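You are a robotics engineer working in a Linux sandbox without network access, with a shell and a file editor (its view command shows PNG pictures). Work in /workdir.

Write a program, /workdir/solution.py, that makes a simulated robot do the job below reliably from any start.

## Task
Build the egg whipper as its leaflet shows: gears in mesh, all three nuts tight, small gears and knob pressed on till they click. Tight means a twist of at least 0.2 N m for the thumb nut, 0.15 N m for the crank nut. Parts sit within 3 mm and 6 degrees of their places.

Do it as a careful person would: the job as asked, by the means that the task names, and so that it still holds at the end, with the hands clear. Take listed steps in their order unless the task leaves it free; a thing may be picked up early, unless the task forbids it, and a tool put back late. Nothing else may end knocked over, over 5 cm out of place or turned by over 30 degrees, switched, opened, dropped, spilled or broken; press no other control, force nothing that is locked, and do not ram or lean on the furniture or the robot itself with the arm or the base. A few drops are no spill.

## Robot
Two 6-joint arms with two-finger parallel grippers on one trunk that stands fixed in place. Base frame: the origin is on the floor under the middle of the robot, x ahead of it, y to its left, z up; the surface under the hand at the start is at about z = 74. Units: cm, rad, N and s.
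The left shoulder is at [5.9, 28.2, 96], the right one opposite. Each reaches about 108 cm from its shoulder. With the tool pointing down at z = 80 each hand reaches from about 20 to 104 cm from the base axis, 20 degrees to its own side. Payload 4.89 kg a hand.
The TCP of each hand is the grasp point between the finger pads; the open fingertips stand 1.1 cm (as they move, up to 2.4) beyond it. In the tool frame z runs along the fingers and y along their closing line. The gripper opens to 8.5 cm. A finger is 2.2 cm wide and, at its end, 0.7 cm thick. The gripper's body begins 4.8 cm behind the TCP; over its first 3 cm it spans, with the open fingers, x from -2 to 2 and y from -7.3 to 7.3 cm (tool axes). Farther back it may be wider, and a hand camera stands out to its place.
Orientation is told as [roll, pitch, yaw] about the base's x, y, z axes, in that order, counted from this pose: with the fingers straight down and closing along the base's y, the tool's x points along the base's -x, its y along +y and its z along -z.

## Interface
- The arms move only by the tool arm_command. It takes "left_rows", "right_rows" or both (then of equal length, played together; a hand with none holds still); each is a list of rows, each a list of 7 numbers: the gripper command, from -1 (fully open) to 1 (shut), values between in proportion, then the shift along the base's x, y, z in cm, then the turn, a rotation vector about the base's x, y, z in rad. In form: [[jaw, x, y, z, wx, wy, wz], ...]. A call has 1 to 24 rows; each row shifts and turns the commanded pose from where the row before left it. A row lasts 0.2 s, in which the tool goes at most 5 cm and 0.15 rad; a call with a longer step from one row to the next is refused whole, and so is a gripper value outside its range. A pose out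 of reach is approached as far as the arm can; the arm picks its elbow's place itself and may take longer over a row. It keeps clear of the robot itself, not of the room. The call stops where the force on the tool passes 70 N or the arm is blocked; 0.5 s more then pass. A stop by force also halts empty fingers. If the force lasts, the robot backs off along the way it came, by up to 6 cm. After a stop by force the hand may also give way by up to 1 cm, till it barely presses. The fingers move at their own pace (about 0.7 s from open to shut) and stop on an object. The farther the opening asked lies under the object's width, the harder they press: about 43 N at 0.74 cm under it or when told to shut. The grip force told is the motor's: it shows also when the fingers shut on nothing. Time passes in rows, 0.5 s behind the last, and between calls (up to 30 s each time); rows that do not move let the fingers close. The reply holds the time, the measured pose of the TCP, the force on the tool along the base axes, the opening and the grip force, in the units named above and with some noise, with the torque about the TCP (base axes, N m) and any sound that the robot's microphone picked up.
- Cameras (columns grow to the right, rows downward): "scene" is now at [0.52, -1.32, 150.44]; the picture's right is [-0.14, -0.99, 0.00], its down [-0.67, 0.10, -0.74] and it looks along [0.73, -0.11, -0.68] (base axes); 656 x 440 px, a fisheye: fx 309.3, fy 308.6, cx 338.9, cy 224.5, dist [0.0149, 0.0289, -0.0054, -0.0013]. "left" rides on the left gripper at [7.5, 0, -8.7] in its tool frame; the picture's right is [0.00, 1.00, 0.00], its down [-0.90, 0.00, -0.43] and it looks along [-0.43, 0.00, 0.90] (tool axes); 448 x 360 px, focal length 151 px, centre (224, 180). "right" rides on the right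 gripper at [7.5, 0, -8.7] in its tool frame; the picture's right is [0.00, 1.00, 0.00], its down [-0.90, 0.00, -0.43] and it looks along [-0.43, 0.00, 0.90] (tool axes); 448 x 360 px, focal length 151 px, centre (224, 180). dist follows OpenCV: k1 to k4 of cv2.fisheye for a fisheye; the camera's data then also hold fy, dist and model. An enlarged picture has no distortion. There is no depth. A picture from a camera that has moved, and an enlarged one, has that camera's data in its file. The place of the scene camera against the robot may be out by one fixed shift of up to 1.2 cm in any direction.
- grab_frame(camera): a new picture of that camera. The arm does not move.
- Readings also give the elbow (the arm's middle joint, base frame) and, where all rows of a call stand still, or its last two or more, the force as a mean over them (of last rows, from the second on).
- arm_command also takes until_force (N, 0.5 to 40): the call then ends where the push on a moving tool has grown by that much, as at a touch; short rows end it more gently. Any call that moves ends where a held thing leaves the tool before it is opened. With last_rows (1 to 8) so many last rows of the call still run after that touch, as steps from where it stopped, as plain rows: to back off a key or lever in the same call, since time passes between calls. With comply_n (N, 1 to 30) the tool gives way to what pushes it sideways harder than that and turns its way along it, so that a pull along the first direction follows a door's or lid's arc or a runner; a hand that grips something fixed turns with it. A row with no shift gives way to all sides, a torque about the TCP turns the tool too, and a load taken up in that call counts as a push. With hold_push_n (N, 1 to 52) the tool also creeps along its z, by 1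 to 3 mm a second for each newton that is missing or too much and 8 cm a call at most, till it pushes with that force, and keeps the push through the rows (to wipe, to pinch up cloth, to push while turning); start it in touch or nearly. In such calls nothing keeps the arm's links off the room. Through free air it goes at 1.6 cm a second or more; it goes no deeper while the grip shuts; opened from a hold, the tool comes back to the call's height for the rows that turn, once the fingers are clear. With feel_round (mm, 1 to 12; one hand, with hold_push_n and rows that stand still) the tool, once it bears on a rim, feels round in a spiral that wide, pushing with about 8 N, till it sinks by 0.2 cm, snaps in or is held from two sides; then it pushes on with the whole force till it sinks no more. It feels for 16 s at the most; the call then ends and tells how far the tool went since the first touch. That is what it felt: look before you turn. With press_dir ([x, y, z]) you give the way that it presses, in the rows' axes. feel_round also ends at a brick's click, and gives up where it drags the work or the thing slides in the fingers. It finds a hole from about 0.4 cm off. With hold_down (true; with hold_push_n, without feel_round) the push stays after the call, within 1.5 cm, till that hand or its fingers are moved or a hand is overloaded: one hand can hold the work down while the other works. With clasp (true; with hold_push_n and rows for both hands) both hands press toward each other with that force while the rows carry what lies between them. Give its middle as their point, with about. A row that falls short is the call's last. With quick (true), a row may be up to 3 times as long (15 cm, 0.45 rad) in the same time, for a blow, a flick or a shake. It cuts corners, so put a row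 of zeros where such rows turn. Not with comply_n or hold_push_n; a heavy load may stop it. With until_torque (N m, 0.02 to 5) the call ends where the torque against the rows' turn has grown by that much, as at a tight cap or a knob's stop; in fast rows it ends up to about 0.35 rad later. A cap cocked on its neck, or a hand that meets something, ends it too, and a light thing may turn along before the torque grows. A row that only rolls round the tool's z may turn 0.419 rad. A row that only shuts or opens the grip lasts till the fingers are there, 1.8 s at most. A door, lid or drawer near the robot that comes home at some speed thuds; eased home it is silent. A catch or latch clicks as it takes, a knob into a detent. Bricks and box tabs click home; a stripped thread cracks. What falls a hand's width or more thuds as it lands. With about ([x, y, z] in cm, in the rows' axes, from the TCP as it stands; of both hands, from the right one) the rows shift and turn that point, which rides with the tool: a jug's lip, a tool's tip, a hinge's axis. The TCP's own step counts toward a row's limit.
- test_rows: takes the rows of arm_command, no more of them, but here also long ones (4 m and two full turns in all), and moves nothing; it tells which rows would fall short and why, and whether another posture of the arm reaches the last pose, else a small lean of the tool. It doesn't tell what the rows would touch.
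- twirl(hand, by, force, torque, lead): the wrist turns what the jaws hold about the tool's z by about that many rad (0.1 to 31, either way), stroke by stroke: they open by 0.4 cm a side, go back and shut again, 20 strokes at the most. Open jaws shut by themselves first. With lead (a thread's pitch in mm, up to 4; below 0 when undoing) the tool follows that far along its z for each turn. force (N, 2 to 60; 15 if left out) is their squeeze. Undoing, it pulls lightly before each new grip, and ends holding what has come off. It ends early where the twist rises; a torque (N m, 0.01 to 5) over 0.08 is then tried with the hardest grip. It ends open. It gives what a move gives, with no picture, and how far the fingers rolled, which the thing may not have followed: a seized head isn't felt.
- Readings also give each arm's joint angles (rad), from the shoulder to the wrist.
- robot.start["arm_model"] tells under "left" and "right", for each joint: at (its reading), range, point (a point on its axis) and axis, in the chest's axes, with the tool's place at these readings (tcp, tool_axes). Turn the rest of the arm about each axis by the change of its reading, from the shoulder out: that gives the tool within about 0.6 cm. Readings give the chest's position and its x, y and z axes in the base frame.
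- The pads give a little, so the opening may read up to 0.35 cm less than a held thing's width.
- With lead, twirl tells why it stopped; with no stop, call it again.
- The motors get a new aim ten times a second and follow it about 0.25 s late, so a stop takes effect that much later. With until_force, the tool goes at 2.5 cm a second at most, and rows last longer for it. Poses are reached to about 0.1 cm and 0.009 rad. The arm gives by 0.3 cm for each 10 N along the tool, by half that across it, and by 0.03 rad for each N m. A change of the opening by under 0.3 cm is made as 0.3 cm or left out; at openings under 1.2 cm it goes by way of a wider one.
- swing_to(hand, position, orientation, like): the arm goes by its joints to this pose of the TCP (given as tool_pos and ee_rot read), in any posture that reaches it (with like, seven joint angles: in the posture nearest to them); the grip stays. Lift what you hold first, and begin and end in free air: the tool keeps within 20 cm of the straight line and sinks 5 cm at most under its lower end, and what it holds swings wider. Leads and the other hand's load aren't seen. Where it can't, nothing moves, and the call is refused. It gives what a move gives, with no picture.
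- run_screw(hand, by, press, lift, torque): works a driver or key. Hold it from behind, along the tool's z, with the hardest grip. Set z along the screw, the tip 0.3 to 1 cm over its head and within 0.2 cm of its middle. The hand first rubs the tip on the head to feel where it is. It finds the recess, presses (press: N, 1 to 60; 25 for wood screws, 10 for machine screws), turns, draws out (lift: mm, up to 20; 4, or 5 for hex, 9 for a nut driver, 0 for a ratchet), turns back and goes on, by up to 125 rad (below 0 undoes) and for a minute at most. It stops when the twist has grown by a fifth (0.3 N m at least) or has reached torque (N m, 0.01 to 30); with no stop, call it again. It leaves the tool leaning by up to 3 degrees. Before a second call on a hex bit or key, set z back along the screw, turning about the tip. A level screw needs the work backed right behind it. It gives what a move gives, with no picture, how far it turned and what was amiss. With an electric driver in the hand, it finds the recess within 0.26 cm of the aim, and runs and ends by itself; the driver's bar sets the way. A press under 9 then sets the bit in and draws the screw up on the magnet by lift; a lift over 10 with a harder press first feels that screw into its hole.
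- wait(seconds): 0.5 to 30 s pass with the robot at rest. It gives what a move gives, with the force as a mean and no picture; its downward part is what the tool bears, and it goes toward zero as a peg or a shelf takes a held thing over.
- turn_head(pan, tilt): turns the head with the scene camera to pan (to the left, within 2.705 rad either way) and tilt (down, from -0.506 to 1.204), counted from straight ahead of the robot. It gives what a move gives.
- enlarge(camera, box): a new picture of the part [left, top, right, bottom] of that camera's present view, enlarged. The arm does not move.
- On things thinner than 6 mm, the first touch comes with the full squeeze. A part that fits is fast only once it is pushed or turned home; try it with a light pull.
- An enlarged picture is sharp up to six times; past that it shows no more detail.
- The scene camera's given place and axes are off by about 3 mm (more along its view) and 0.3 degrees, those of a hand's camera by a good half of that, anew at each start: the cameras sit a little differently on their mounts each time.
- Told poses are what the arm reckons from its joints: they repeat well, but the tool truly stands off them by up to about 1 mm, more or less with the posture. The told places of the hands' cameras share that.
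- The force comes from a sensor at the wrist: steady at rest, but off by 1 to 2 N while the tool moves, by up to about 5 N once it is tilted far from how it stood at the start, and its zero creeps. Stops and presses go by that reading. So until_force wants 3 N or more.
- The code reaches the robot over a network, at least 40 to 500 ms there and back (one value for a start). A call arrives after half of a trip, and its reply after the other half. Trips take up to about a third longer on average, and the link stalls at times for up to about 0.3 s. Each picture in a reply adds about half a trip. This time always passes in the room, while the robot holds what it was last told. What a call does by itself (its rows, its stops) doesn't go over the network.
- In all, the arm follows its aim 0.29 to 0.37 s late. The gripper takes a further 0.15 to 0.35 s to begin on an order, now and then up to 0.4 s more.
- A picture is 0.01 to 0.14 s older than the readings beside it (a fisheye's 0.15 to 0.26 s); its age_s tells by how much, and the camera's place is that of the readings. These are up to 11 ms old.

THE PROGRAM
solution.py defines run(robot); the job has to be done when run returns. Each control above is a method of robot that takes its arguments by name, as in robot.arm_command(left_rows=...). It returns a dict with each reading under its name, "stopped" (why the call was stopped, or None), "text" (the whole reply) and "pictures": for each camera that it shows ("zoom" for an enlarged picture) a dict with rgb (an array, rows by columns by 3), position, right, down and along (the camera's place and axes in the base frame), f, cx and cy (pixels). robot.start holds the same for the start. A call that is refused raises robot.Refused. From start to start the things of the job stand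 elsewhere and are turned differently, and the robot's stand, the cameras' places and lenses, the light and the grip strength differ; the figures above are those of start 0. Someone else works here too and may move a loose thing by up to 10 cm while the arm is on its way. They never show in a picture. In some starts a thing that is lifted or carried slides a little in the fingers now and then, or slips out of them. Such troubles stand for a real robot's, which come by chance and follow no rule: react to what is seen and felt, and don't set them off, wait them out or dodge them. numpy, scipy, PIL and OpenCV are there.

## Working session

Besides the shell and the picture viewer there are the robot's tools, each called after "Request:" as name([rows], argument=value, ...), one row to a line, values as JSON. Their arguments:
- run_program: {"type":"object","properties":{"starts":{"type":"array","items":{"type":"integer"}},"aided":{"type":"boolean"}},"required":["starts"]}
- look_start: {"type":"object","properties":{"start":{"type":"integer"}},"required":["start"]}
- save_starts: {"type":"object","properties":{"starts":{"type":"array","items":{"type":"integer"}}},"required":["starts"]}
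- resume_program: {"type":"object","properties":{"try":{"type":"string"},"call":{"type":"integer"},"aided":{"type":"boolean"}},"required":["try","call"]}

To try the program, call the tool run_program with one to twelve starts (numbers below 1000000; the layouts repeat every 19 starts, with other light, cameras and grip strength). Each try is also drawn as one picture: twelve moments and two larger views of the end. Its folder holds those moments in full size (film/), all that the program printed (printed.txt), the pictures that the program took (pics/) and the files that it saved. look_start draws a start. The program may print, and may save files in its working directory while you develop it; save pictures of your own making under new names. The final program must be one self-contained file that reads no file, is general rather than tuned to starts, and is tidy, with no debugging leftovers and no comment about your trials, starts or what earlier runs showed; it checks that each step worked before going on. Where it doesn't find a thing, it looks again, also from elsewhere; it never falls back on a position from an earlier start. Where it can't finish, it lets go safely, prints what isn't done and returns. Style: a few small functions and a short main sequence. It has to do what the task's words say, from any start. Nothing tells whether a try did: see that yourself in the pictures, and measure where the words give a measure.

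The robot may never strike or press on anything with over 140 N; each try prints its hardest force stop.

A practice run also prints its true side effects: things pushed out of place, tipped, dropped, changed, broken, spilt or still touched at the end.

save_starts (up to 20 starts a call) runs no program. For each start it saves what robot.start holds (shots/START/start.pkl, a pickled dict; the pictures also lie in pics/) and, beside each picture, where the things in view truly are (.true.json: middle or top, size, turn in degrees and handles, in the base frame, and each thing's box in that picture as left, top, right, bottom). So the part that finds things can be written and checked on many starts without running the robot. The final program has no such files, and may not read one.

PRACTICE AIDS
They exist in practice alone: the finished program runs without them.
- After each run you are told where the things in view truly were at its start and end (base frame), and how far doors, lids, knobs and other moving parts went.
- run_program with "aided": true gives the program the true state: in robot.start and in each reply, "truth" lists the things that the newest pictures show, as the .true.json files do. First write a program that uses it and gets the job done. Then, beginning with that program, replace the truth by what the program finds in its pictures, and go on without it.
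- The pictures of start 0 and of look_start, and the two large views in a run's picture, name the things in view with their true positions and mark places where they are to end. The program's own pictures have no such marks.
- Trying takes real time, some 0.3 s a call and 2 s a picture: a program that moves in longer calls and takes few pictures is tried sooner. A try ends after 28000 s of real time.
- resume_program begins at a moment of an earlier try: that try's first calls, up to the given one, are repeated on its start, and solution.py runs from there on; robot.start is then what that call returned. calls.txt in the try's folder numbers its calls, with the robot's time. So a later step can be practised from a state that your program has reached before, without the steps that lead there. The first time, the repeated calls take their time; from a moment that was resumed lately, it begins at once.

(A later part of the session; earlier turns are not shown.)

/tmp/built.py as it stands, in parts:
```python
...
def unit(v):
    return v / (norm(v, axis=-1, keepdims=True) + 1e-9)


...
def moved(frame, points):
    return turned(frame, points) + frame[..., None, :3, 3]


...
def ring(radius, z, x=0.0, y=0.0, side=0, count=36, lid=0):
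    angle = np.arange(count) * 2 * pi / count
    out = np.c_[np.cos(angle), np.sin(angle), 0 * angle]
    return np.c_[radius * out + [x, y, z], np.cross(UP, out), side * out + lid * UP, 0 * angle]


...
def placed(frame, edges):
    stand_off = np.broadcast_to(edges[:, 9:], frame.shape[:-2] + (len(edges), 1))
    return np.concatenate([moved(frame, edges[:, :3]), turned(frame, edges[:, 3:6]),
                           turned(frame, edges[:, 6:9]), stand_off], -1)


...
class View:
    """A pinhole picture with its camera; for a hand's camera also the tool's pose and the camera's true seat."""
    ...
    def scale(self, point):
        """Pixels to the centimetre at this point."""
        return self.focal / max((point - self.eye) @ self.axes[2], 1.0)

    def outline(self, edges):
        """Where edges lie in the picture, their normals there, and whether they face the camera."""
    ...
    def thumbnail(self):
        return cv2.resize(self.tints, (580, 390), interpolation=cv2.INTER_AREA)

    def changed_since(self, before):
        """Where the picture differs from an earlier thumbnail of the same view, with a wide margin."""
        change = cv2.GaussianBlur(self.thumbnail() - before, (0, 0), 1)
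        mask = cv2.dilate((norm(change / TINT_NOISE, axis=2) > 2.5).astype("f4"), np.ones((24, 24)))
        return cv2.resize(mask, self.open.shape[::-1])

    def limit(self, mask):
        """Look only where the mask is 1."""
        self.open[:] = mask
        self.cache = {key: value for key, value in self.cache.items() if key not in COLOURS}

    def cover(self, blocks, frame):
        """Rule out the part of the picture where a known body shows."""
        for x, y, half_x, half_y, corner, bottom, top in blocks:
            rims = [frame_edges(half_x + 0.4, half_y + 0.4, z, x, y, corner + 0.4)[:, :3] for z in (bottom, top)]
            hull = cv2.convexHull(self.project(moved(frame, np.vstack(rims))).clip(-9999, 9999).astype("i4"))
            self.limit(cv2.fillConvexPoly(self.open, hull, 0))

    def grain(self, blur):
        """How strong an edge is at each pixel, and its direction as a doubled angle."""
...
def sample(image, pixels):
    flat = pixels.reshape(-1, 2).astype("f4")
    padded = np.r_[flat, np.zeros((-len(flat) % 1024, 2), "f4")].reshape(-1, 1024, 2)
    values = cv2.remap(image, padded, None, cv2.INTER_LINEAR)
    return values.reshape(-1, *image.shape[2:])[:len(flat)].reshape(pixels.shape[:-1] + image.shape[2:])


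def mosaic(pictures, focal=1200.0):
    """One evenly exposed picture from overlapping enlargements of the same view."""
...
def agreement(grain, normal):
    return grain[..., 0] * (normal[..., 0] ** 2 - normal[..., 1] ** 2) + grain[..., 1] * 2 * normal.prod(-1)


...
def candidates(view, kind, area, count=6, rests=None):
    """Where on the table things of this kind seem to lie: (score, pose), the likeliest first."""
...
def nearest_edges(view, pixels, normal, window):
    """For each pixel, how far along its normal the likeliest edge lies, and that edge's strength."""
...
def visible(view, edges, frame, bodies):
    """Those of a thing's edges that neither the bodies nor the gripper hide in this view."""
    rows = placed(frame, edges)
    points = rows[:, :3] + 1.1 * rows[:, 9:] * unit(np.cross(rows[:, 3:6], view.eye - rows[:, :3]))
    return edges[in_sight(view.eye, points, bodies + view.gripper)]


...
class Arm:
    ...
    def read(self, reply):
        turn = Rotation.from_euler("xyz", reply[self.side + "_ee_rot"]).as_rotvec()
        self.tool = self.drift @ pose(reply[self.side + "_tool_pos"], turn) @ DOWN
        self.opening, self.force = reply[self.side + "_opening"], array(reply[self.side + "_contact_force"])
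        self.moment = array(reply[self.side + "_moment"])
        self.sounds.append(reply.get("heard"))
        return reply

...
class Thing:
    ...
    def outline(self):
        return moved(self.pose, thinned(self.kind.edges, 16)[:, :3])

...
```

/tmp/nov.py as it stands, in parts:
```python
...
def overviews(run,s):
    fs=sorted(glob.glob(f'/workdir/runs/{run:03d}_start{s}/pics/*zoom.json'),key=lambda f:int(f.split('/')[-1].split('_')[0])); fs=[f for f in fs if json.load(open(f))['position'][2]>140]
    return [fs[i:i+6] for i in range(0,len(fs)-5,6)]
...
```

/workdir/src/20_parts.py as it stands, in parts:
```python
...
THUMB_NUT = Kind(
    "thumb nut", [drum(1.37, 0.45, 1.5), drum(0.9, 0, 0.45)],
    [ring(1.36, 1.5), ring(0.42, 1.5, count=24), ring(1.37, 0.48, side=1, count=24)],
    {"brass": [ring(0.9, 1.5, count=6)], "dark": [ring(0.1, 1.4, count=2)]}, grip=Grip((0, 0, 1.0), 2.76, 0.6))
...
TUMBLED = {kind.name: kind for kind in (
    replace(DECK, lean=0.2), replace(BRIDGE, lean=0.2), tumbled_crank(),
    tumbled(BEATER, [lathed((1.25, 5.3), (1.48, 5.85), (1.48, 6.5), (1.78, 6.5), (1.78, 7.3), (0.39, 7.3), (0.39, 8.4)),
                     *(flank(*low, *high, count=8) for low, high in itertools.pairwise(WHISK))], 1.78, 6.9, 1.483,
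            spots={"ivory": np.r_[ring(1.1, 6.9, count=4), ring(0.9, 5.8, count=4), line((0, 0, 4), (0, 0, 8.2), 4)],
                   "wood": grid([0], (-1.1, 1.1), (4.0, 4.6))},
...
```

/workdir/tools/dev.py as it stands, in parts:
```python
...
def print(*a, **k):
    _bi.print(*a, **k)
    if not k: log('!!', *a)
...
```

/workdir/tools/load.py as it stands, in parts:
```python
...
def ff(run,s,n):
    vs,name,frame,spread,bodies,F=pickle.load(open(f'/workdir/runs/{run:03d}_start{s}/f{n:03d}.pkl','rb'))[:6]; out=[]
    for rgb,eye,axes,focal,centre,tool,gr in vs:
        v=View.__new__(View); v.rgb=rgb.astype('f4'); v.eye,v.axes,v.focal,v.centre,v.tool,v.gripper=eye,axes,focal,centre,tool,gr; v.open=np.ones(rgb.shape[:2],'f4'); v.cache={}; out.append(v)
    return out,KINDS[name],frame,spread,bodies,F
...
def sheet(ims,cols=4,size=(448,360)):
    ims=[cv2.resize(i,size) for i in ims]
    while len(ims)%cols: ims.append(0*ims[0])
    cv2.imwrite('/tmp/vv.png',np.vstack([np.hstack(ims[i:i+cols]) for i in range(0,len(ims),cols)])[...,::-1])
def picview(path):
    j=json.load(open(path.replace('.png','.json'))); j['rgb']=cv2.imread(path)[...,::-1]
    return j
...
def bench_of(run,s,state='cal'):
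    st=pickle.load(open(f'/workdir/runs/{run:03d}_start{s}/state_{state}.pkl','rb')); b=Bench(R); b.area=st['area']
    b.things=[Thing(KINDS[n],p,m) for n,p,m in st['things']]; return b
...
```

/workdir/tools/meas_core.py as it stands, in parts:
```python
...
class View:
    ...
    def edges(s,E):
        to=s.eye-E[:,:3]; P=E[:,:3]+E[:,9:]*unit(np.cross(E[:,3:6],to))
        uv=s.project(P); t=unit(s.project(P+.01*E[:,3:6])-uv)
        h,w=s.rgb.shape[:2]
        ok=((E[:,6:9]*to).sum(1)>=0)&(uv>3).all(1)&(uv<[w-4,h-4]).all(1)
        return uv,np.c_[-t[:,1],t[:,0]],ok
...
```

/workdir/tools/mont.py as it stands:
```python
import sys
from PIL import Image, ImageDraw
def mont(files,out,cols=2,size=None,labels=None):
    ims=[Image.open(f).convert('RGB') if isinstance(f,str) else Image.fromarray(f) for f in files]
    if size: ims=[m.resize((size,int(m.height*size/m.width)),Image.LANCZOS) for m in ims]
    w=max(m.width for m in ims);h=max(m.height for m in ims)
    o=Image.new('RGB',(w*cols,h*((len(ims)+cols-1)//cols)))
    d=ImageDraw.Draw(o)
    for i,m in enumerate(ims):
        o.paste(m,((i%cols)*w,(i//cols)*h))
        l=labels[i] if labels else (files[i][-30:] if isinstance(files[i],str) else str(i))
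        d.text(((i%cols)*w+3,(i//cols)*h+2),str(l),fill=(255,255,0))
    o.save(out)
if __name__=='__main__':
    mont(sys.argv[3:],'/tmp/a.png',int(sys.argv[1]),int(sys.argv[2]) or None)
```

View /tmp/vv.png

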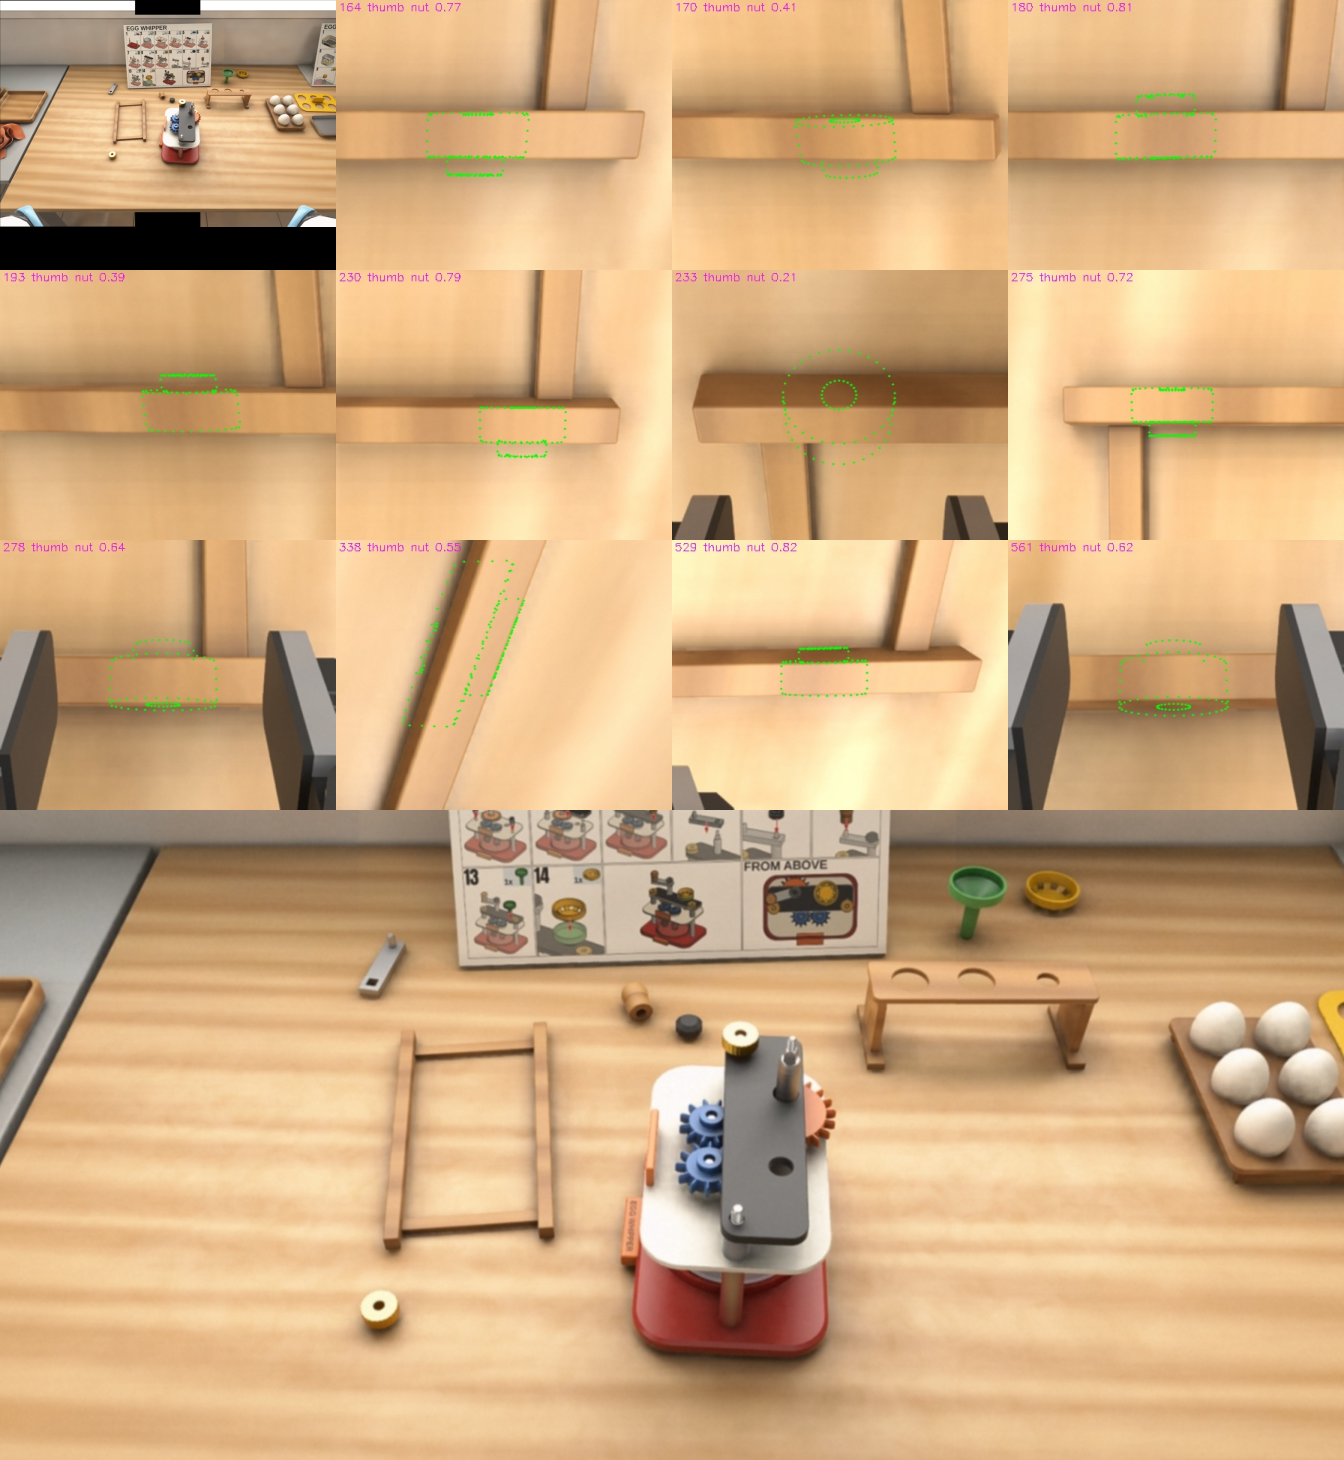

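```bash
cd /workdir && cat src/30_vision.py
```

```text
# ---------------------------------------------------------------- vision

class View:
    """A pinhole picture with its camera; for a hand's camera also the tool's pose and the camera's true seat."""

    def __init__(self, picture, tool=shift(), mount=shift(), gripper=()):
        self.rgb = cv2.GaussianBlur(picture["rgb"].astype("f4"), (0, 0), 0.8)
        self.tool, self.gripper = tool, [(gripper, tool)] if gripper else []
        correction = tool @ mount @ inv(tool)
        self.eye = moved(correction, array([picture["position"]]))[0].astype("f4")
        self.axes = unit(turned(correction, array([picture["right"], picture["down"], picture["along"]]))).astype("f4")
        self.focal, self.centre = float(picture["f"]), array([picture["cx"], picture["cy"]], "f4") - 0.5
        self.open = np.ones(self.rgb.shape[:2], "f4")
        self.cache = {}

    def project(self, points):
        seen = (points - self.eye) @ self.axes.T
        return self.centre + self.focal * seen[..., :2] / seen[..., 2:].clip(0.5)

    def shows(self, pixels):
        return (pixels > 3).all(-1) & (pixels < array(self.rgb.shape[1::-1]) - 4).all(-1)

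    def scale(self, point):
        """Pixels to the centimetre at this point."""
        return self.focal / max((point - self.eye) @ self.axes[2], 1.0)

    def outline(self, edges):
        """Where edges lie in the picture, their normals there, and whether they face the camera."""
        back = unit(self.eye - edges[..., :3])
        aside = np.cross(edges[..., 3:6], back)
        points = edges[..., :3] + edges[..., 9:] * unit(aside)
        pixels = self.project(points)
        along = unit(self.project(points + 0.02 * edges[..., 3:6]) - pixels)
        faces = ((edges[..., 6:9] * back).sum(-1) >= 0) & (norm(aside, axis=-1) > 0.2)
        return pixels, along[..., ::-1] * array([-1, 1], "f4"), faces & self.shows(pixels)

    @cached_property
    def tints(self):
        return against_table(self)

    def likeness(self, colour):
        """How like this colour each pixel is, from 0 to 1."""
        if colour not in self.cache:
            channels = zip(np.moveaxis(self.tints, 2, 0), *COLOURS[colour], TINT_NOISE)
            off = sum(((values - values.clip(low, high)) / noise) ** 2 for values, low, high, noise in channels)
            self.cache[colour] = np.exp(-0.5 * off) * self.open
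        return self.cache[colour]

    def thumbnail(self):
        return cv2.resize(self.tints, (580, 390), interpolation=cv2.INTER_AREA)

    def changed_since(self, before):
        """Where the picture differs from an earlier thumbnail of the same view, with a wide margin."""
        change = cv2.GaussianBlur(self.thumbnail() - before, (0, 0), 1)
        mask = cv2.dilate((norm(change / TINT_NOISE, axis=2) > 2.5).astype("f4"), np.ones((24, 24)))
        return cv2.resize(mask, self.open.shape[::-1])

    def limit(self, mask):
        """Look only where the mask is 1."""
        self.open[:] = mask
        self.cache = {key: value for key, value in self.cache.items() if key not in COLOURS}

    def cover(self, blocks, frame):
        """Rule out the part of the picture where a known body shows."""
        for x, y, half_x, half_y, corner, bottom, top in blocks:
            rims = [frame_edges(half_x + 0.4, half_y + 0.4, z, x, y, corner + 0.4)[:, :3] for z in (bottom, top)]
            hull = cv2.convexHull(self.project(moved(frame, np.vstack(rims))).clip(-9999, 9999).astype("i4"))
            self.limit(cv2.fillConvexPoly(self.open, hull, 0))

    def grain(self, blur):
        """How strong an edge is at each pixel, and its direction as a doubled angle."""
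        blur = 2.0 ** round(np.log2(max(blur, 1)))
        if "grain" not in self.cache:
            grain, strength = np.zeros(self.open.shape + (2,), "f4"), (0.3 * self.rgb.mean(2) + 12) ** 2
            for channel in np.moveaxis(self.rgb, 2, 0):
                dx, dy = cv2.Sobel(channel, -1, 1, 0), cv2.Sobel(channel, -1, 0, 1)
                grain[..., 0] += dx * dx - dy * dy
                grain[..., 1] += 2 * dx * dy
                strength += dx * dx + dy * dy
            self.cache["grain"] = grain / strength[..., None]
        if blur not in self.cache:
            self.cache[blur] = cv2.GaussianBlur(self.cache["grain"], (0, 0), blur) * float(np.hypot(1, blur / 2))
        return self.cache[blur]


def sample(image, pixels):
    flat = pixels.reshape(-1, 2).astype("f4")
    padded = np.r_[flat, np.zeros((-len(flat) % 1024, 2), "f4")].reshape(-1, 1024, 2)
    values = cv2.remap(image, padded, None, cv2.INTER_LINEAR)
    return values.reshape(-1, *image.shape[2:])[:len(flat)].reshape(pixels.shape[:-1] + image.shape[2:])


def mosaic(pictures, focal=1200.0):
    """One evenly exposed picture from overlapping enlargements of the same view."""
    corners = array([(array([[0, 0], p["rgb"].shape[1::-1]]) - [p["cx"], p["cy"]]) * focal / p["f"] for p in pictures])
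    low = corners.min((0, 1))
    size = (corners.max((0, 1)) - low).astype(int)
    canvas = np.zeros((size[1], size[0], 3), "f4")
    for picture, corner in zip(pictures, corners):
        zoom = focal / picture["f"]
        left, top = corner[0] - low + (zoom - 1) / 2
        solid = np.dstack([picture["rgb"] + 1.0, np.ones(picture["rgb"].shape[:2])]).astype("f4")
        layer = cv2.warpAffine(solid, array([[zoom, 0, left], [0, zoom, top]]), tuple(size))
        new, old = layer[..., 3] > 0.999, canvas[..., 0] > 0
        gain = np.median(canvas[new & old] / layer[new & old, :3], 0) if (new & old).any() else 1
        canvas[new & ~old] = gain * layer[new & ~old, :3]
    return dict(pictures[0], rgb=canvas, f=focal, cx=-low[0], cy=-low[1])


def tint(rgb):
    light = np.log(rgb + 8)
    return np.stack([light.mean(-1), light[..., 0] - light[..., 1], light[..., 2] - light[..., 1]], -1)


def against_table(view):
    """Each pixel's tint less that of the bare table around it."""
    tints = tint(view.rgb)
    small = cv2.resize(tints, None, fx=1 / 8, fy=1 / 8, interpolation=cv2.INTER_AREA)
    hues = thinned(small.reshape(-1, 3), 500)[:, 1:]
    votes = (norm(hues[:, None] - hues, axis=2) < 0.06).sum(1) * np.exp(-norm(hues - WOOD, axis=1) / 0.12)
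    table = np.median(small[norm(small[..., 1:] - hues[votes.argmax()], axis=2) < 0.11], 0)
    bare = ((abs(small - table) < (0.7, 0.1, 0.12)).all(2) * 1.0)[..., None]
    blur = 0.4 * view.focal / (view.eye[2] - TABLE)
    near = cv2.GaussianBlur(np.dstack([bare * small, bare]), (0, 0), blur)
    ground = (near[..., :3] + 0.01 * table) / (near[..., 3:] + 0.01)
    return tints - cv2.resize(ground.astype("f4"), tints.shape[1::-1])


def colour_score(view, kind, frame, places):
    """How well the picture's colours bear out the pose when it is shifted by each of the places."""
    def shown(colour, points):
        return sample(view.likeness(colour), view.project((points + places[..., None, :]).astype("f4")))

    (colour, spots), *others = kind.spots.items()
    around = moved(frame, kind.middle[None]) + ring(kind.span + 2.0, 0, count=8)[:, :3]
    score = shown(colour, moved(frame, spots)).mean(-1)
    if colour not in ("wood", "brass"):
        score = score * (1.3 - shown(colour, around).mean(-1)).clip(max=1)
    if colour == "brown":
        score = score * (0.5 + 0.5 * shown("bare", around * [1, 1, 0] + TABLE * UP).mean(-1))
    for colour, spots in others:
        score = score * (0.5 + 0.5 * shown(colour, moved(frame, spots)).mean(-1))
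    return score


def agreement(grain, normal):
    return grain[..., 0] * (normal[..., 0] ** 2 - normal[..., 1] ** 2) + grain[..., 1] * 2 * normal.prod(-1)


def edge_score(view, edges, poses, step):
    """How well the picture's edges bear out each of the poses, if these lie about a step apart."""
    if len(poses) > 2000:
        return np.concatenate([edge_score(view, edges, some, step) for some in np.array_split(poses, 2)])
    pixels, normal, shown = view.outline(placed(poses.astype("f4"), edges.astype("f4")))
    agree = agreement(sample(view.grain(0.5 * step * view.scale(poses[0, :3, 3])), pixels), normal)
    return (agree * shown * sample(view.open, pixels)).sum(-1) / np.maximum(shown.sum(-1), 0.5 * len(edges))


def thinned(rows, count):
    return rows[np.unique(np.linspace(0, len(rows) - 1, count).astype(int))]


def climb(rate, spread, size, draws=120, finest=0.06):
    """The best-rated small change of a pose, with its rating; spread says how far to look in each of six ways."""
    dice, change = np.random.default_rng(0), np.zeros(6)
    while True:
        step = max(spread[:3].max(), 0.6 * size * spread[3:].max()) / 2
        changes = change + np.r_[np.zeros((1, 6)), dice.uniform(-1, 1, (draws, 6)) * spread]
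        rates = rate(changes, step)
        change, spread = changes[rates.argmax()], 0.6 * spread
        if step < finest:
            return rates.max(), change


def table_extent(view):
    """The lowest and highest x and y of the wooden top that the arms can work on."""
    xs, ys = np.arange(27, 130, 0.5), np.arange(-58, 70, 0.5)
    wood = sample(view.likeness("wood"), view.project(grid(xs, ys, [TABLE]))).reshape(len(xs), -1) > 0.5
    far = xs[np.argmax((wood[:, ys < 44].mean(1) < 0.2) & (xs > 98) | (xs == xs[-1]))]
    return array([[xs[0], ys[0]], [far, ys[wood[xs < far].mean(0) > 0.65].max()]])


def distinct(rated, count, apart):
    """The best of the rated poses, leaving out those that nearly repeat a better one."""
    rates, poses = array([rate for rate, _ in rated]), array([frame for _, frame in rated])
    kept = []
    while len(kept) < count and (rates > 0).any():
        best = rates.argmax()
        kept.append(rated[best])
        rates[(norm(poses[:, :3, 3] - poses[best, :3, 3], axis=1) < apart)
              & (norm(poses[:, :3, :3] - poses[best, :3, :3], axis=(1, 2)) < 1.0)] = 0
    return kept


def candidates(view, kind, area, count=6, rests=None):
    """Where on the table things of this kind seem to lie: (score, pose), the likeliest first."""
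    step, size = kind.step, kind.span
    places = grid(*(np.arange(low, high, step) for low, high in area.T), [TABLE])
    places = places[view.shows(view.project(places + kind.middle * UP))]
    seeds = []
    for rest in rests or kind.rests:
        period = kind.period if abs(rest[2, 2]) > 0.7 else 2 * pi
        yaws = np.arange(-period / 2, period / 2, 1.5 * step / size) if period else [0.0]
        for frame in spin(yaws) @ rest:
            colours = colour_score(view, kind, frame, places)
            best = np.argsort(-colours)[:max(2500, 40000 // len(yaws))]
            best = best[colours[best] > 0.3]
            if len(best):
                poses = pose(places[best]) @ frame
                rates = colours[best] * (0.15 + edge_score(view, thinned(kind.edges, 48), poses, step))
                seeds += [(rates[i], poses[i]) for i in np.argsort(-rates)[:400]]
    edges = thinned(kind.edges, 100)

    def improved(frame, spread, *effort):
        def rate(changes, step):
            poses = nudged(frame, changes)
            return colour_score(view, kind, poses, np.zeros(3)) * (0.15 + edge_score(view, edges, poses, step))

        score, change = climb(rate, spread, size, *effort)
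        return score, nudged(frame, change)

    spread = array([step, step, 8 * kind.lean, kind.lean, kind.lean, step / size])
    seeds = [improved(frame, spread, 24, step / 4) for _, frame in distinct(seeds, 6 * count, 2.5 * step)]
    return distinct([improved(frame, spread / 2) for _, frame in distinct(seeds, count, 2.5 * step)], count, 2.5 * step)


def in_sight(eyes, points, bodies):
    """Whether the points can be seen from the eyes past the bodies, which are (blocks, pose) pairs."""
    back = eyes[..., None, :] - points
    starts, free = points + 0.25 * unit(back), np.ones(back.shape[:-1], bool)
    for blocks, frame in bodies:
        start, way = moved(inv(frame), starts), turned(inv(frame), 0.9 * back) + 1e-9
        for one in blocks:
            enter, leave = np.sort((array(one[5:]) - start[..., 2:]) / way[..., 2:]).clip(0, 1).T
            nearest = (((one[:2] - start[..., :2]) * way[..., :2]).sum(-1) / (way[..., :2] ** 2).sum(-1)).T
            shares = [enter + part * (leave - enter) for part in (0.15, 0.5, 0.85)] + [nearest.clip(enter, leave)]
            inside = distance(start + array([share.T for share in shares])[..., None] * way, [one]).min(0)
            free &= inside > -0.02
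    return free


def nearest_edges(view, pixels, normal, window):
    """For each pixel, how far along its normal the likeliest edge lies, and that edge's strength."""
    offsets = np.arange(-2 * window - 1.5, 2 * window + 1.6, 0.5)
    across = pixels[:, None] + offsets[:, None] * normal[:, None]
    profile = sum(sample(view.rgb, across + k * normal[:, None, ::-1] * [1, -1]) for k in (-1.2, 0, 1.2)) / 3
    slope, offsets = norm(profile[:, 2:] - profile[:, :-2], axis=2), offsets[2:-2]
    before, peak, after = slope[:, :-2], slope[:, 1:-1], slope[:, 2:]
    merit = ((peak >= before) & (peak > after) & (peak > 2.5)) * np.sqrt(peak) * np.exp(-0.5 * (offsets / window) ** 2)
    best = np.arange(len(pixels)), merit.argmax(1)
    between = 0.25 * (before - after)[best] / np.minimum(before - 2 * peak + after, -1e-6)[best]
    return offsets[best[1]] + between.clip(-0.5, 0.5), peak[best] * (merit[best] > 0)


def fit(views, edges, where, x, spread, window=0.08):
    """Fit the numbers x so that edges[i] at the pose where(x, views[i]) lie on the edges in that view."""
    spread = np.maximum(spread, 1e-5)
    for shrink in (1, 0.7, 0.5, 0.4, 0.3, 0.3):
        slopes, gaps, weights, widths = [], [], [], []
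        for view, rows in zip(views, edges):
            frames = array([where(x + change, view) for change in np.r_[[0 * x], 1e-3 * np.eye(len(x))]])
            pixels, normal, shown = view.outline(placed(frames, rows))
            pixels, normal = pixels[:, shown[0]], normal[0, shown[0]]
            if len(normal):
                width = max(1.5, shrink * window * view.scale(moved(frames[0], rows[shown[0], :3]).mean(0)))
                gap, strength = nearest_edges(view, pixels[0], normal, width)
                slopes += list(((pixels[1:] - pixels[0]) * normal).sum(-1).T / 1e-3)
                gaps, weights, widths = [*gaps, *gap], [*weights, *(strength / 12).clip(max=1)], widths + [width] * len(gap)
        if len(gaps) < 12:
            break
        slopes, gaps, weights, widths, step = array(slopes), array(gaps), array(weights), array(widths), 0 * x
        for _ in range(6):
            trust = 0.3 * weights / (1 + ((gaps - slopes @ step) / (0.5 * widths)) ** 2) ** 2 * 1.5 / widths
            step = np.linalg.solve(slopes.T @ (slopes * trust[:, None]) + np.diag(spread ** -2),
                                   slopes.T @ (trust * gaps) - x / spread ** 2)
        x = x + step
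    return x


def borne_out(view, edges, frame):
    """The share of the edges that the picture shows where the pose puts them."""
    pixels, normal, shown = view.outline(placed(frame, edges))
    if not shown.any():
        return 0.0
    width = max(1.5, 0.06 * view.scale(moved(frame, edges[shown, :3]).mean(0)))
    pixels, normal = pixels[shown], normal[shown]
    gap, strength = nearest_edges(view, pixels, normal, width)
    runs_along = agreement(sample(view.grain(1), pixels + gap[:, None] * normal), normal) > 0.03
    return ((abs(gap) < width) & (strength > 0) & runs_along).sum() / max(shown.sum(), 12)


def visible(view, edges, frame, bodies):
    """Those of a thing's edges that neither the bodies nor the gripper hide in this view."""
    rows = placed(frame, edges)
    points = rows[:, :3] + 1.1 * rows[:, 9:] * unit(np.cross(rows[:, 3:6], view.eye - rows[:, :3]))
    return edges[in_sight(view.eye, points, bodies + view.gripper)]


def refine(views, kind, frame, spread, bodies, search=None, axes=shift(), above=-1.0):
    """A thing's exact pose, and how well the least favourable view bears it out.

    The given pose is trusted to the spread, which counts along and about the axes. The thing's
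    edges above the given height are looked for as far off as the search.
    """
    def at(x):
        return nudged(frame, turned(axes, x.reshape(-1, 3)).reshape(x.shape))

    def seen(there):
        return [visible(view, kind.edges[kind.edges[:, 2] > above], there, bodies + [(kind.blocks, there)]) for view in views]

    def rate(xs, step):
        return sum(edge_score(view, thinned(some, 150), at(xs), step) for view, some in zip(views, rows) if len(some))

    rows, spread = seen(frame), array(spread, float)
    if not any(len(some) for some in rows):
        return frame, 0.0
    _, x = climb(rate, spread if search is None else array(search, float), kind.span, 200, 0.03)
    rows = seen(at(x))
    x = fit(views, rows, lambda x, view: at(x), x, spread)
    return at(x), min(borne_out(view, some, at(x)) for view, some in zip(views, rows))
```

```bash
cd /workdir && ls -d runs/0[23]* | sed 's/_start.*//' | uniq -c | tr '\n' ' '; cat > /tmp/wk.py <<'E'
exec(open('/workdir/tools/load.py').read())
import os,collections
U=unit(ring(1,0,count=12)[:6,:2]).T
def both(view,edges,frame):
    pixels, normal, shown = view.outline(placed(frame, edges))
    if not shown.any(): return 0,0
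    width = max(1.5, 0.06 * view.scale(moved(frame, edges[shown, :3]).mean(0)))
    pixels, normal = pixels[shown], normal[shown]
    gap, strength = nearest_edges(view, pixels, normal, width)
    runs_along = agreement(sample(view.grain(1), pixels + gap[:, None] * normal), normal) > 0.03
    good=((abs(gap) < width) & (strength > 0) & runs_along)
    ac=(normal@U)**4
    return good.sum()/max(len(good),12), ((good@ac)/(ac.sum(0)+1e-3)).min()
out=[]
for d in sorted(glob.glob('/workdir/runs/034_*')+glob.glob('/workdir/runs/028_*')):
    run,s=int(d[14:17]),int(d.split('start')[1])
    for f in sorted(glob.glob(d+'/f*.pkl')):
        n=int(f[-7:-4])
        vs,k,fr,sp,b,F=ff(run,s,n)
        if F[2,2]>0.7 or len(vs)>1: continue
        k=TUMBLED.get(k.name,k); v=vs[0]
        a,w=both(v,visible(v,k.edges,F,b+[(k.blocks,F)]),F)
        out.append((run,s,n,k.name,a,w,F[:3,3]))
pickle.dump(out,open('/tmp/wk.pkl','wb'))
G=collections.defaultdict(list)
for run,s,n,k,a,w,p in out:
    if a>0.55: G[(run,s,k) if k!='knob' else k].append((a,w))
for k,v in G.items():
    v=array(v); print(k,len(v),'a',np.percentile(v[:,0],[10,50,90]),'weak',np.percentile(v[:,1],[0,10,50,90,100]))
E
OMP_NUM_THREADS=1 python3 /tmp/wk.py
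```

```text
      4 runs/020       4 runs/021       4 runs/022       1 runs/023       8 runs/024      12 runs/025       8 runs/026       6 runs/027      12 runs/028       1 runs/029       1 runs/030       1 runs/031       1 runs/032      10 runs/033      10 runs/034 knob 171 a [0.65  0.818 0.889] weak [0.439 0.566 0.715 0.847 0.954]
(28, 76, 'crank') 4 a [0.739 0.763 0.786] weak [0.557 0.569 0.636 0.677 0.677]
(34, 91, 'small gear') 4 a [0.706 0.777 0.813] weak [0.572 0.612 0.718 0.767 0.782]
(34, 95, 'small gear') 80 a [0.68  0.817 0.876] weak [0.208 0.577 0.8   0.854 0.905]
(34, 97, 'thumb nut') 182 a [0.596 0.712 0.827] weak [0.    0.    0.001 0.107 0.417]
(34, 98, 'large gear') 59 a [0.571 0.625 0.73 ] weak [0.2   0.455 0.562 0.697 0.723]
```

```bash
cd /workdir && cat > /tmp/wk2.py <<'E'
exec(open('/tmp/wk.py').read().split('out=[]')[0].replace('((good@ac)/(ac.sum(0)+1e-3))','((good@ac+0.5)/(ac.sum(0)+0.5))'))
out=[]
for d in sorted(glob.glob('/workdir/runs/034_*')):
    run,s=int(d[14:17]),int(d.split('start')[1])
    for f in sorted(glob.glob(d+'/f*.pkl')):
        n=int(f[-7:-4])
        vs,k,fr,sp,b,F=ff(run,s,n)
        if F[2,2]<0.7: continue
        for v in vs:
            a,w=both(v,visible(v,k.edges,F,b+[(k.blocks,F)]),F)
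            out.append((s,n,k.name,a,w))
print(len(out))
G=collections.defaultdict(list)
for s,n,k,a,w in out:
    if a>0.45 and w+0.3<a-0.03: G[k].append((s,n,round(a,2),round(w,2)))
for k,v in G.items(): print(k,len(v),' '.join('%d/%d:%.2f,%.2f'%x for x in v[:14]))
E
OMP_NUM_THREADS=1 python3 /tmp/wk2.py
```

```text
2032
```

```bash
cd /workdir && cat tools/ov.py | head -30; ls runs/034_start97/pics | head -8;  ls runs/034_start97/pics | wc -l; grep -n "turn_head" runs/034_start97/calls.txt | head
```

```text
"""survey eval on all saved overviews: ov.py [starts..]  -> misses"""
import sys; sys.path.insert(0,'/workdir/tools')
from load import *
import re,os,multiprocessing as mp
RK={0:(72,-28),1:(77.5,-28),2:(82,-28),3:(72,-18),4:(72.5,-27),5:(77,-37),6:(84,-31),7:(72,-28),8:(82,-23),9:(72,-28),10:(77,-28),11:(74,-33),12:(73.5,-37),13:(77.5,-28),14:(77,-28),15:(80,-28),16:(77,-28),17:(77,-23),18:(71,-33)}
def runs():
    R={}
    for d in sorted(glob.glob('/workdir/runs/0*_start*')):
        if d.split('/')[-1][:3] in ('024','025','028') or d.split('/')[-1][:3]>='033':
            if len(glob.glob(d+'/pics/*_zoom.png'))>6 and os.path.exists(d+'/v001.jpg') and cv2.imread(d+'/v001.jpg').shape[0]>900: R.setdefault(int(d.split('start')[1]),d)
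    return R
def ov(d):
    P=[picview(f) for f in sorted(glob.glob(d+'/pics/*_zoom.png'))[:6]]
    for p in P:
        if 'f' not in p: p['f']=p['fx']
    return View(mosaic(P))
def one(a):
    s,d=a; cv2.setNumThreads(1); v=ov(d); area=table_extent(v); T=survey(v,area); bad=[]
    tr=[(t['name'],array(t['centre'][:2])) for t in truth(s%19)]+[('rack',array(RK[s%19]))]
    for name,c in tr:
        if name in KINDS and not any(t.kind.name==name and norm((t.middle if name!='rack' else t.pose[:3,3])[:2]-c)<3.8 for t in T):
            bad.append(name+str([tuple(int(x) for x in t.pose[:2,3]) for t in T if t.kind.name==name and all(norm(t.middle[:2]-c2)>3.8 for n2,c2 in tr if n2==name)]))
    bad+=[k.name+'-' for k in (LEAFLET,EGG_TRAY) if not any(t.kind is k for t in T)]
    return s,area[1],bad
if __name__=='__main__':
    R=runs(); R={s:d for s,d in R.items() if len(sys.argv)<2 or str(s) in sys.argv[1:]}
    with mp.Pool(4) as p: out=p.map(one,sorted(R.items(),key=lambda a:(a[0]%19,a[0])),1)
    for s,far,bad in out:
        if bad: print(s%19,s,far,*bad)
    print(len(out),'overviews',sum(len(b) for _,_,b in out),'misses')
000_left.json
000_left.png
000_right.json
000_right.png
000_scene.json
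000_scene.png
005_zoom.json
005_zoom.png
628
3:3 6.6 s turn_head
100:100 176.5 s turn_head
354:354 665.0 s turn_head
372:372 686.3 s turn_head
395:395 715.1 s turn_head
421:421 745.7 s turn_head
458:458 784.7 s turn_head
496:496 827.2 s turn_head
515:515 847.3 s turn_head
550:550 886.9 s turn_head
```

```bash
cd /workdir && cat >> tools/load.py <<'E'
def overview_at(run,s,call):
    """the mosaic taken after the turn_head with this call number"""
    P=[picview(f'/workdir/runs/{run:03d}_start{s}/pics/{call+i:03d}_zoom.png') for i in range(1,7)]
    for p in P: p.setdefault('f',p.get('fx'))
    return View(mosaic(P))
E
ls runs/034_start97/pics | grep png | sed -n '3,12p;185,200p' | tr '\n' ' '
```

```text
000_scene.png 005_zoom.png 006_zoom.png 007_zoom.png 008_zoom.png 009_zoom.png 010_zoom.png 013_zoom.png 015_zoom.png 018_zoom.png 431_zoom.png 432_zoom.png 434_zoom.png 435_zoom.png 438_zoom.png 439_zoom.png 440_zoom.png 441_zoom.png 442_zoom.png 443_zoom.png 445_zoom.png 449_zoom.png 451_zoom.png 452_zoom.png 454_zoom.png 455_zoom.png 
```

```bash
cd /workdir && python3 - <<'E'
import re
s=open('tools/load.py').read()
s=s[:s.index('def overview_at')]+'''def overviews(run,s):
    """file lists of all the mosaics of a try"""
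    F=[f for f in sorted(glob.glob(f'/workdir/runs/{run:03d}_start{s}/pics/*_zoom.json'),key=lambda f:int(f.split('/')[-1].split('_')[0])) if json.load(open(f))['position'][2]>140]
    return [F[i:i+6] for i in range(0,len(F),6)]
def overview_of(files):
    P=[picview(f.replace('.json','.png')) for f in files]
    for p in P: p.setdefault('f',p.get('fx'))
    return View(mosaic(P))
'''
open('tools/load.py','w').write(s)
E
cat > /tmp/o97.py <<'E'
exec(open('/workdir/tools/load.py').read())
O=overviews(34,97); print([o[0].split('/')[-1][:3] for o in O])
v0=overview_of(O[0]); v=overview_of(O[2]); b=bench_of(34,97,'s10')
v.limit(v.changed_since(v0.thumbnail()))
for t in b.things:
    if t.mounted or t.kind.grip: v.cover(t.kind.blocks,t.pose)
for k in (THUMB_NUT,TUMBLED['thumb nut']):
    for sc,f in candidates(v,k,b.area,8): print('%.2f'%sc,f[:3,3],f[:3,2])
    print()
E
OMP_NUM_THREADS=1 python3 /tmp/o97.py
```

```text
['005', '121', '396', '414', '438', '465', '503', '542', '561', '597', '614']
0.77 [50.767 20.644 74.   ] [0. 0. 1.]
0.49 [49.026 20.258 74.   ] [0. 0. 1.]
0.42 [79.994 -2.716 74.   ] [0. 0. 1.]
0.41 [56.159 20.502 74.   ] [0. 0. 1.]
0.31 [95.447 -2.245 74.   ] [0. 0. 1.]
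0.28 [98.556 -1.551 74.   ] [0. 0. 1.]
0.25 [78.126 12.649 74.   ] [0. 0. 1.]
0.25 [99.02  -3.288 74.   ] [0. 0. 1.]

0.84 [73.812  9.376 75.36 ] [-0.09   0.996  0.   ]
0.83 [69.94  11.005 75.36 ] [ 0.091 -0.996  0.   ]
0.83 [70.189  9.044 75.36 ] [-0.109  0.994  0.   ]
0.83 [72.926  9.296 75.36 ] [-0.087  0.996  0.   ]
0.81 [71.867  9.204 75.36 ] [-0.088  0.996  0.   ]
0.67 [69.473 21.043 75.36 ] [-0.167  0.986  0.   ]
0.67 [60.257 20.172 75.36 ] [-0.181  0.983  0.   ]
0.66 [70.621 21.158 75.36 ] [-0.143  0.99   0.   ]
```

```bash
cd /workdir && cat > /tmp/lg.py <<'E'
exec(open('/workdir/tools/load.py').read())
k=TUMBLED['large gear']; ims=[]
def goods(view,edges,frame):
    pixels, normal, shown = view.outline(placed(frame, edges))
    width = max(1.5, 0.06 * view.scale(moved(frame, edges[shown, :3]).mean(0)))
    pixels, normal = pixels[shown], normal[shown]
    gap, strength = nearest_edges(view, pixels, normal, width)
    return pixels,((abs(gap) < width) & (strength > 0) & (agreement(sample(view.grain(1), pixels + gap[:, None] * normal), normal) > 0.03))
for n in (115,173,212,215,217,283):
    vs,_,fr,sp,b,F=ff(34,98,n); v=vs[-1]; P,g=goods(v,visible(v,k.edges,F,b+[(k.blocks,F)]),F)
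    im=cv2.resize(v.rgb.clip(0,255).astype('u1'),None,fx=2,fy=2,interpolation=cv2.INTER_CUBIC)
    for p,o in zip(P,g): cv2.circle(im,tuple(int(x) for x in ((p+.5)*2-.5)*16),24,(0,255,0) if o else (0,0,255),-1,cv2.LINE_AA,4)
    ims.append(im[60:700,220:680])
sheet(ims,3,(440,612))
E
OMP_NUM_THREADS=1 python3 /tmp/lg.py
```

```text
(no output)
```

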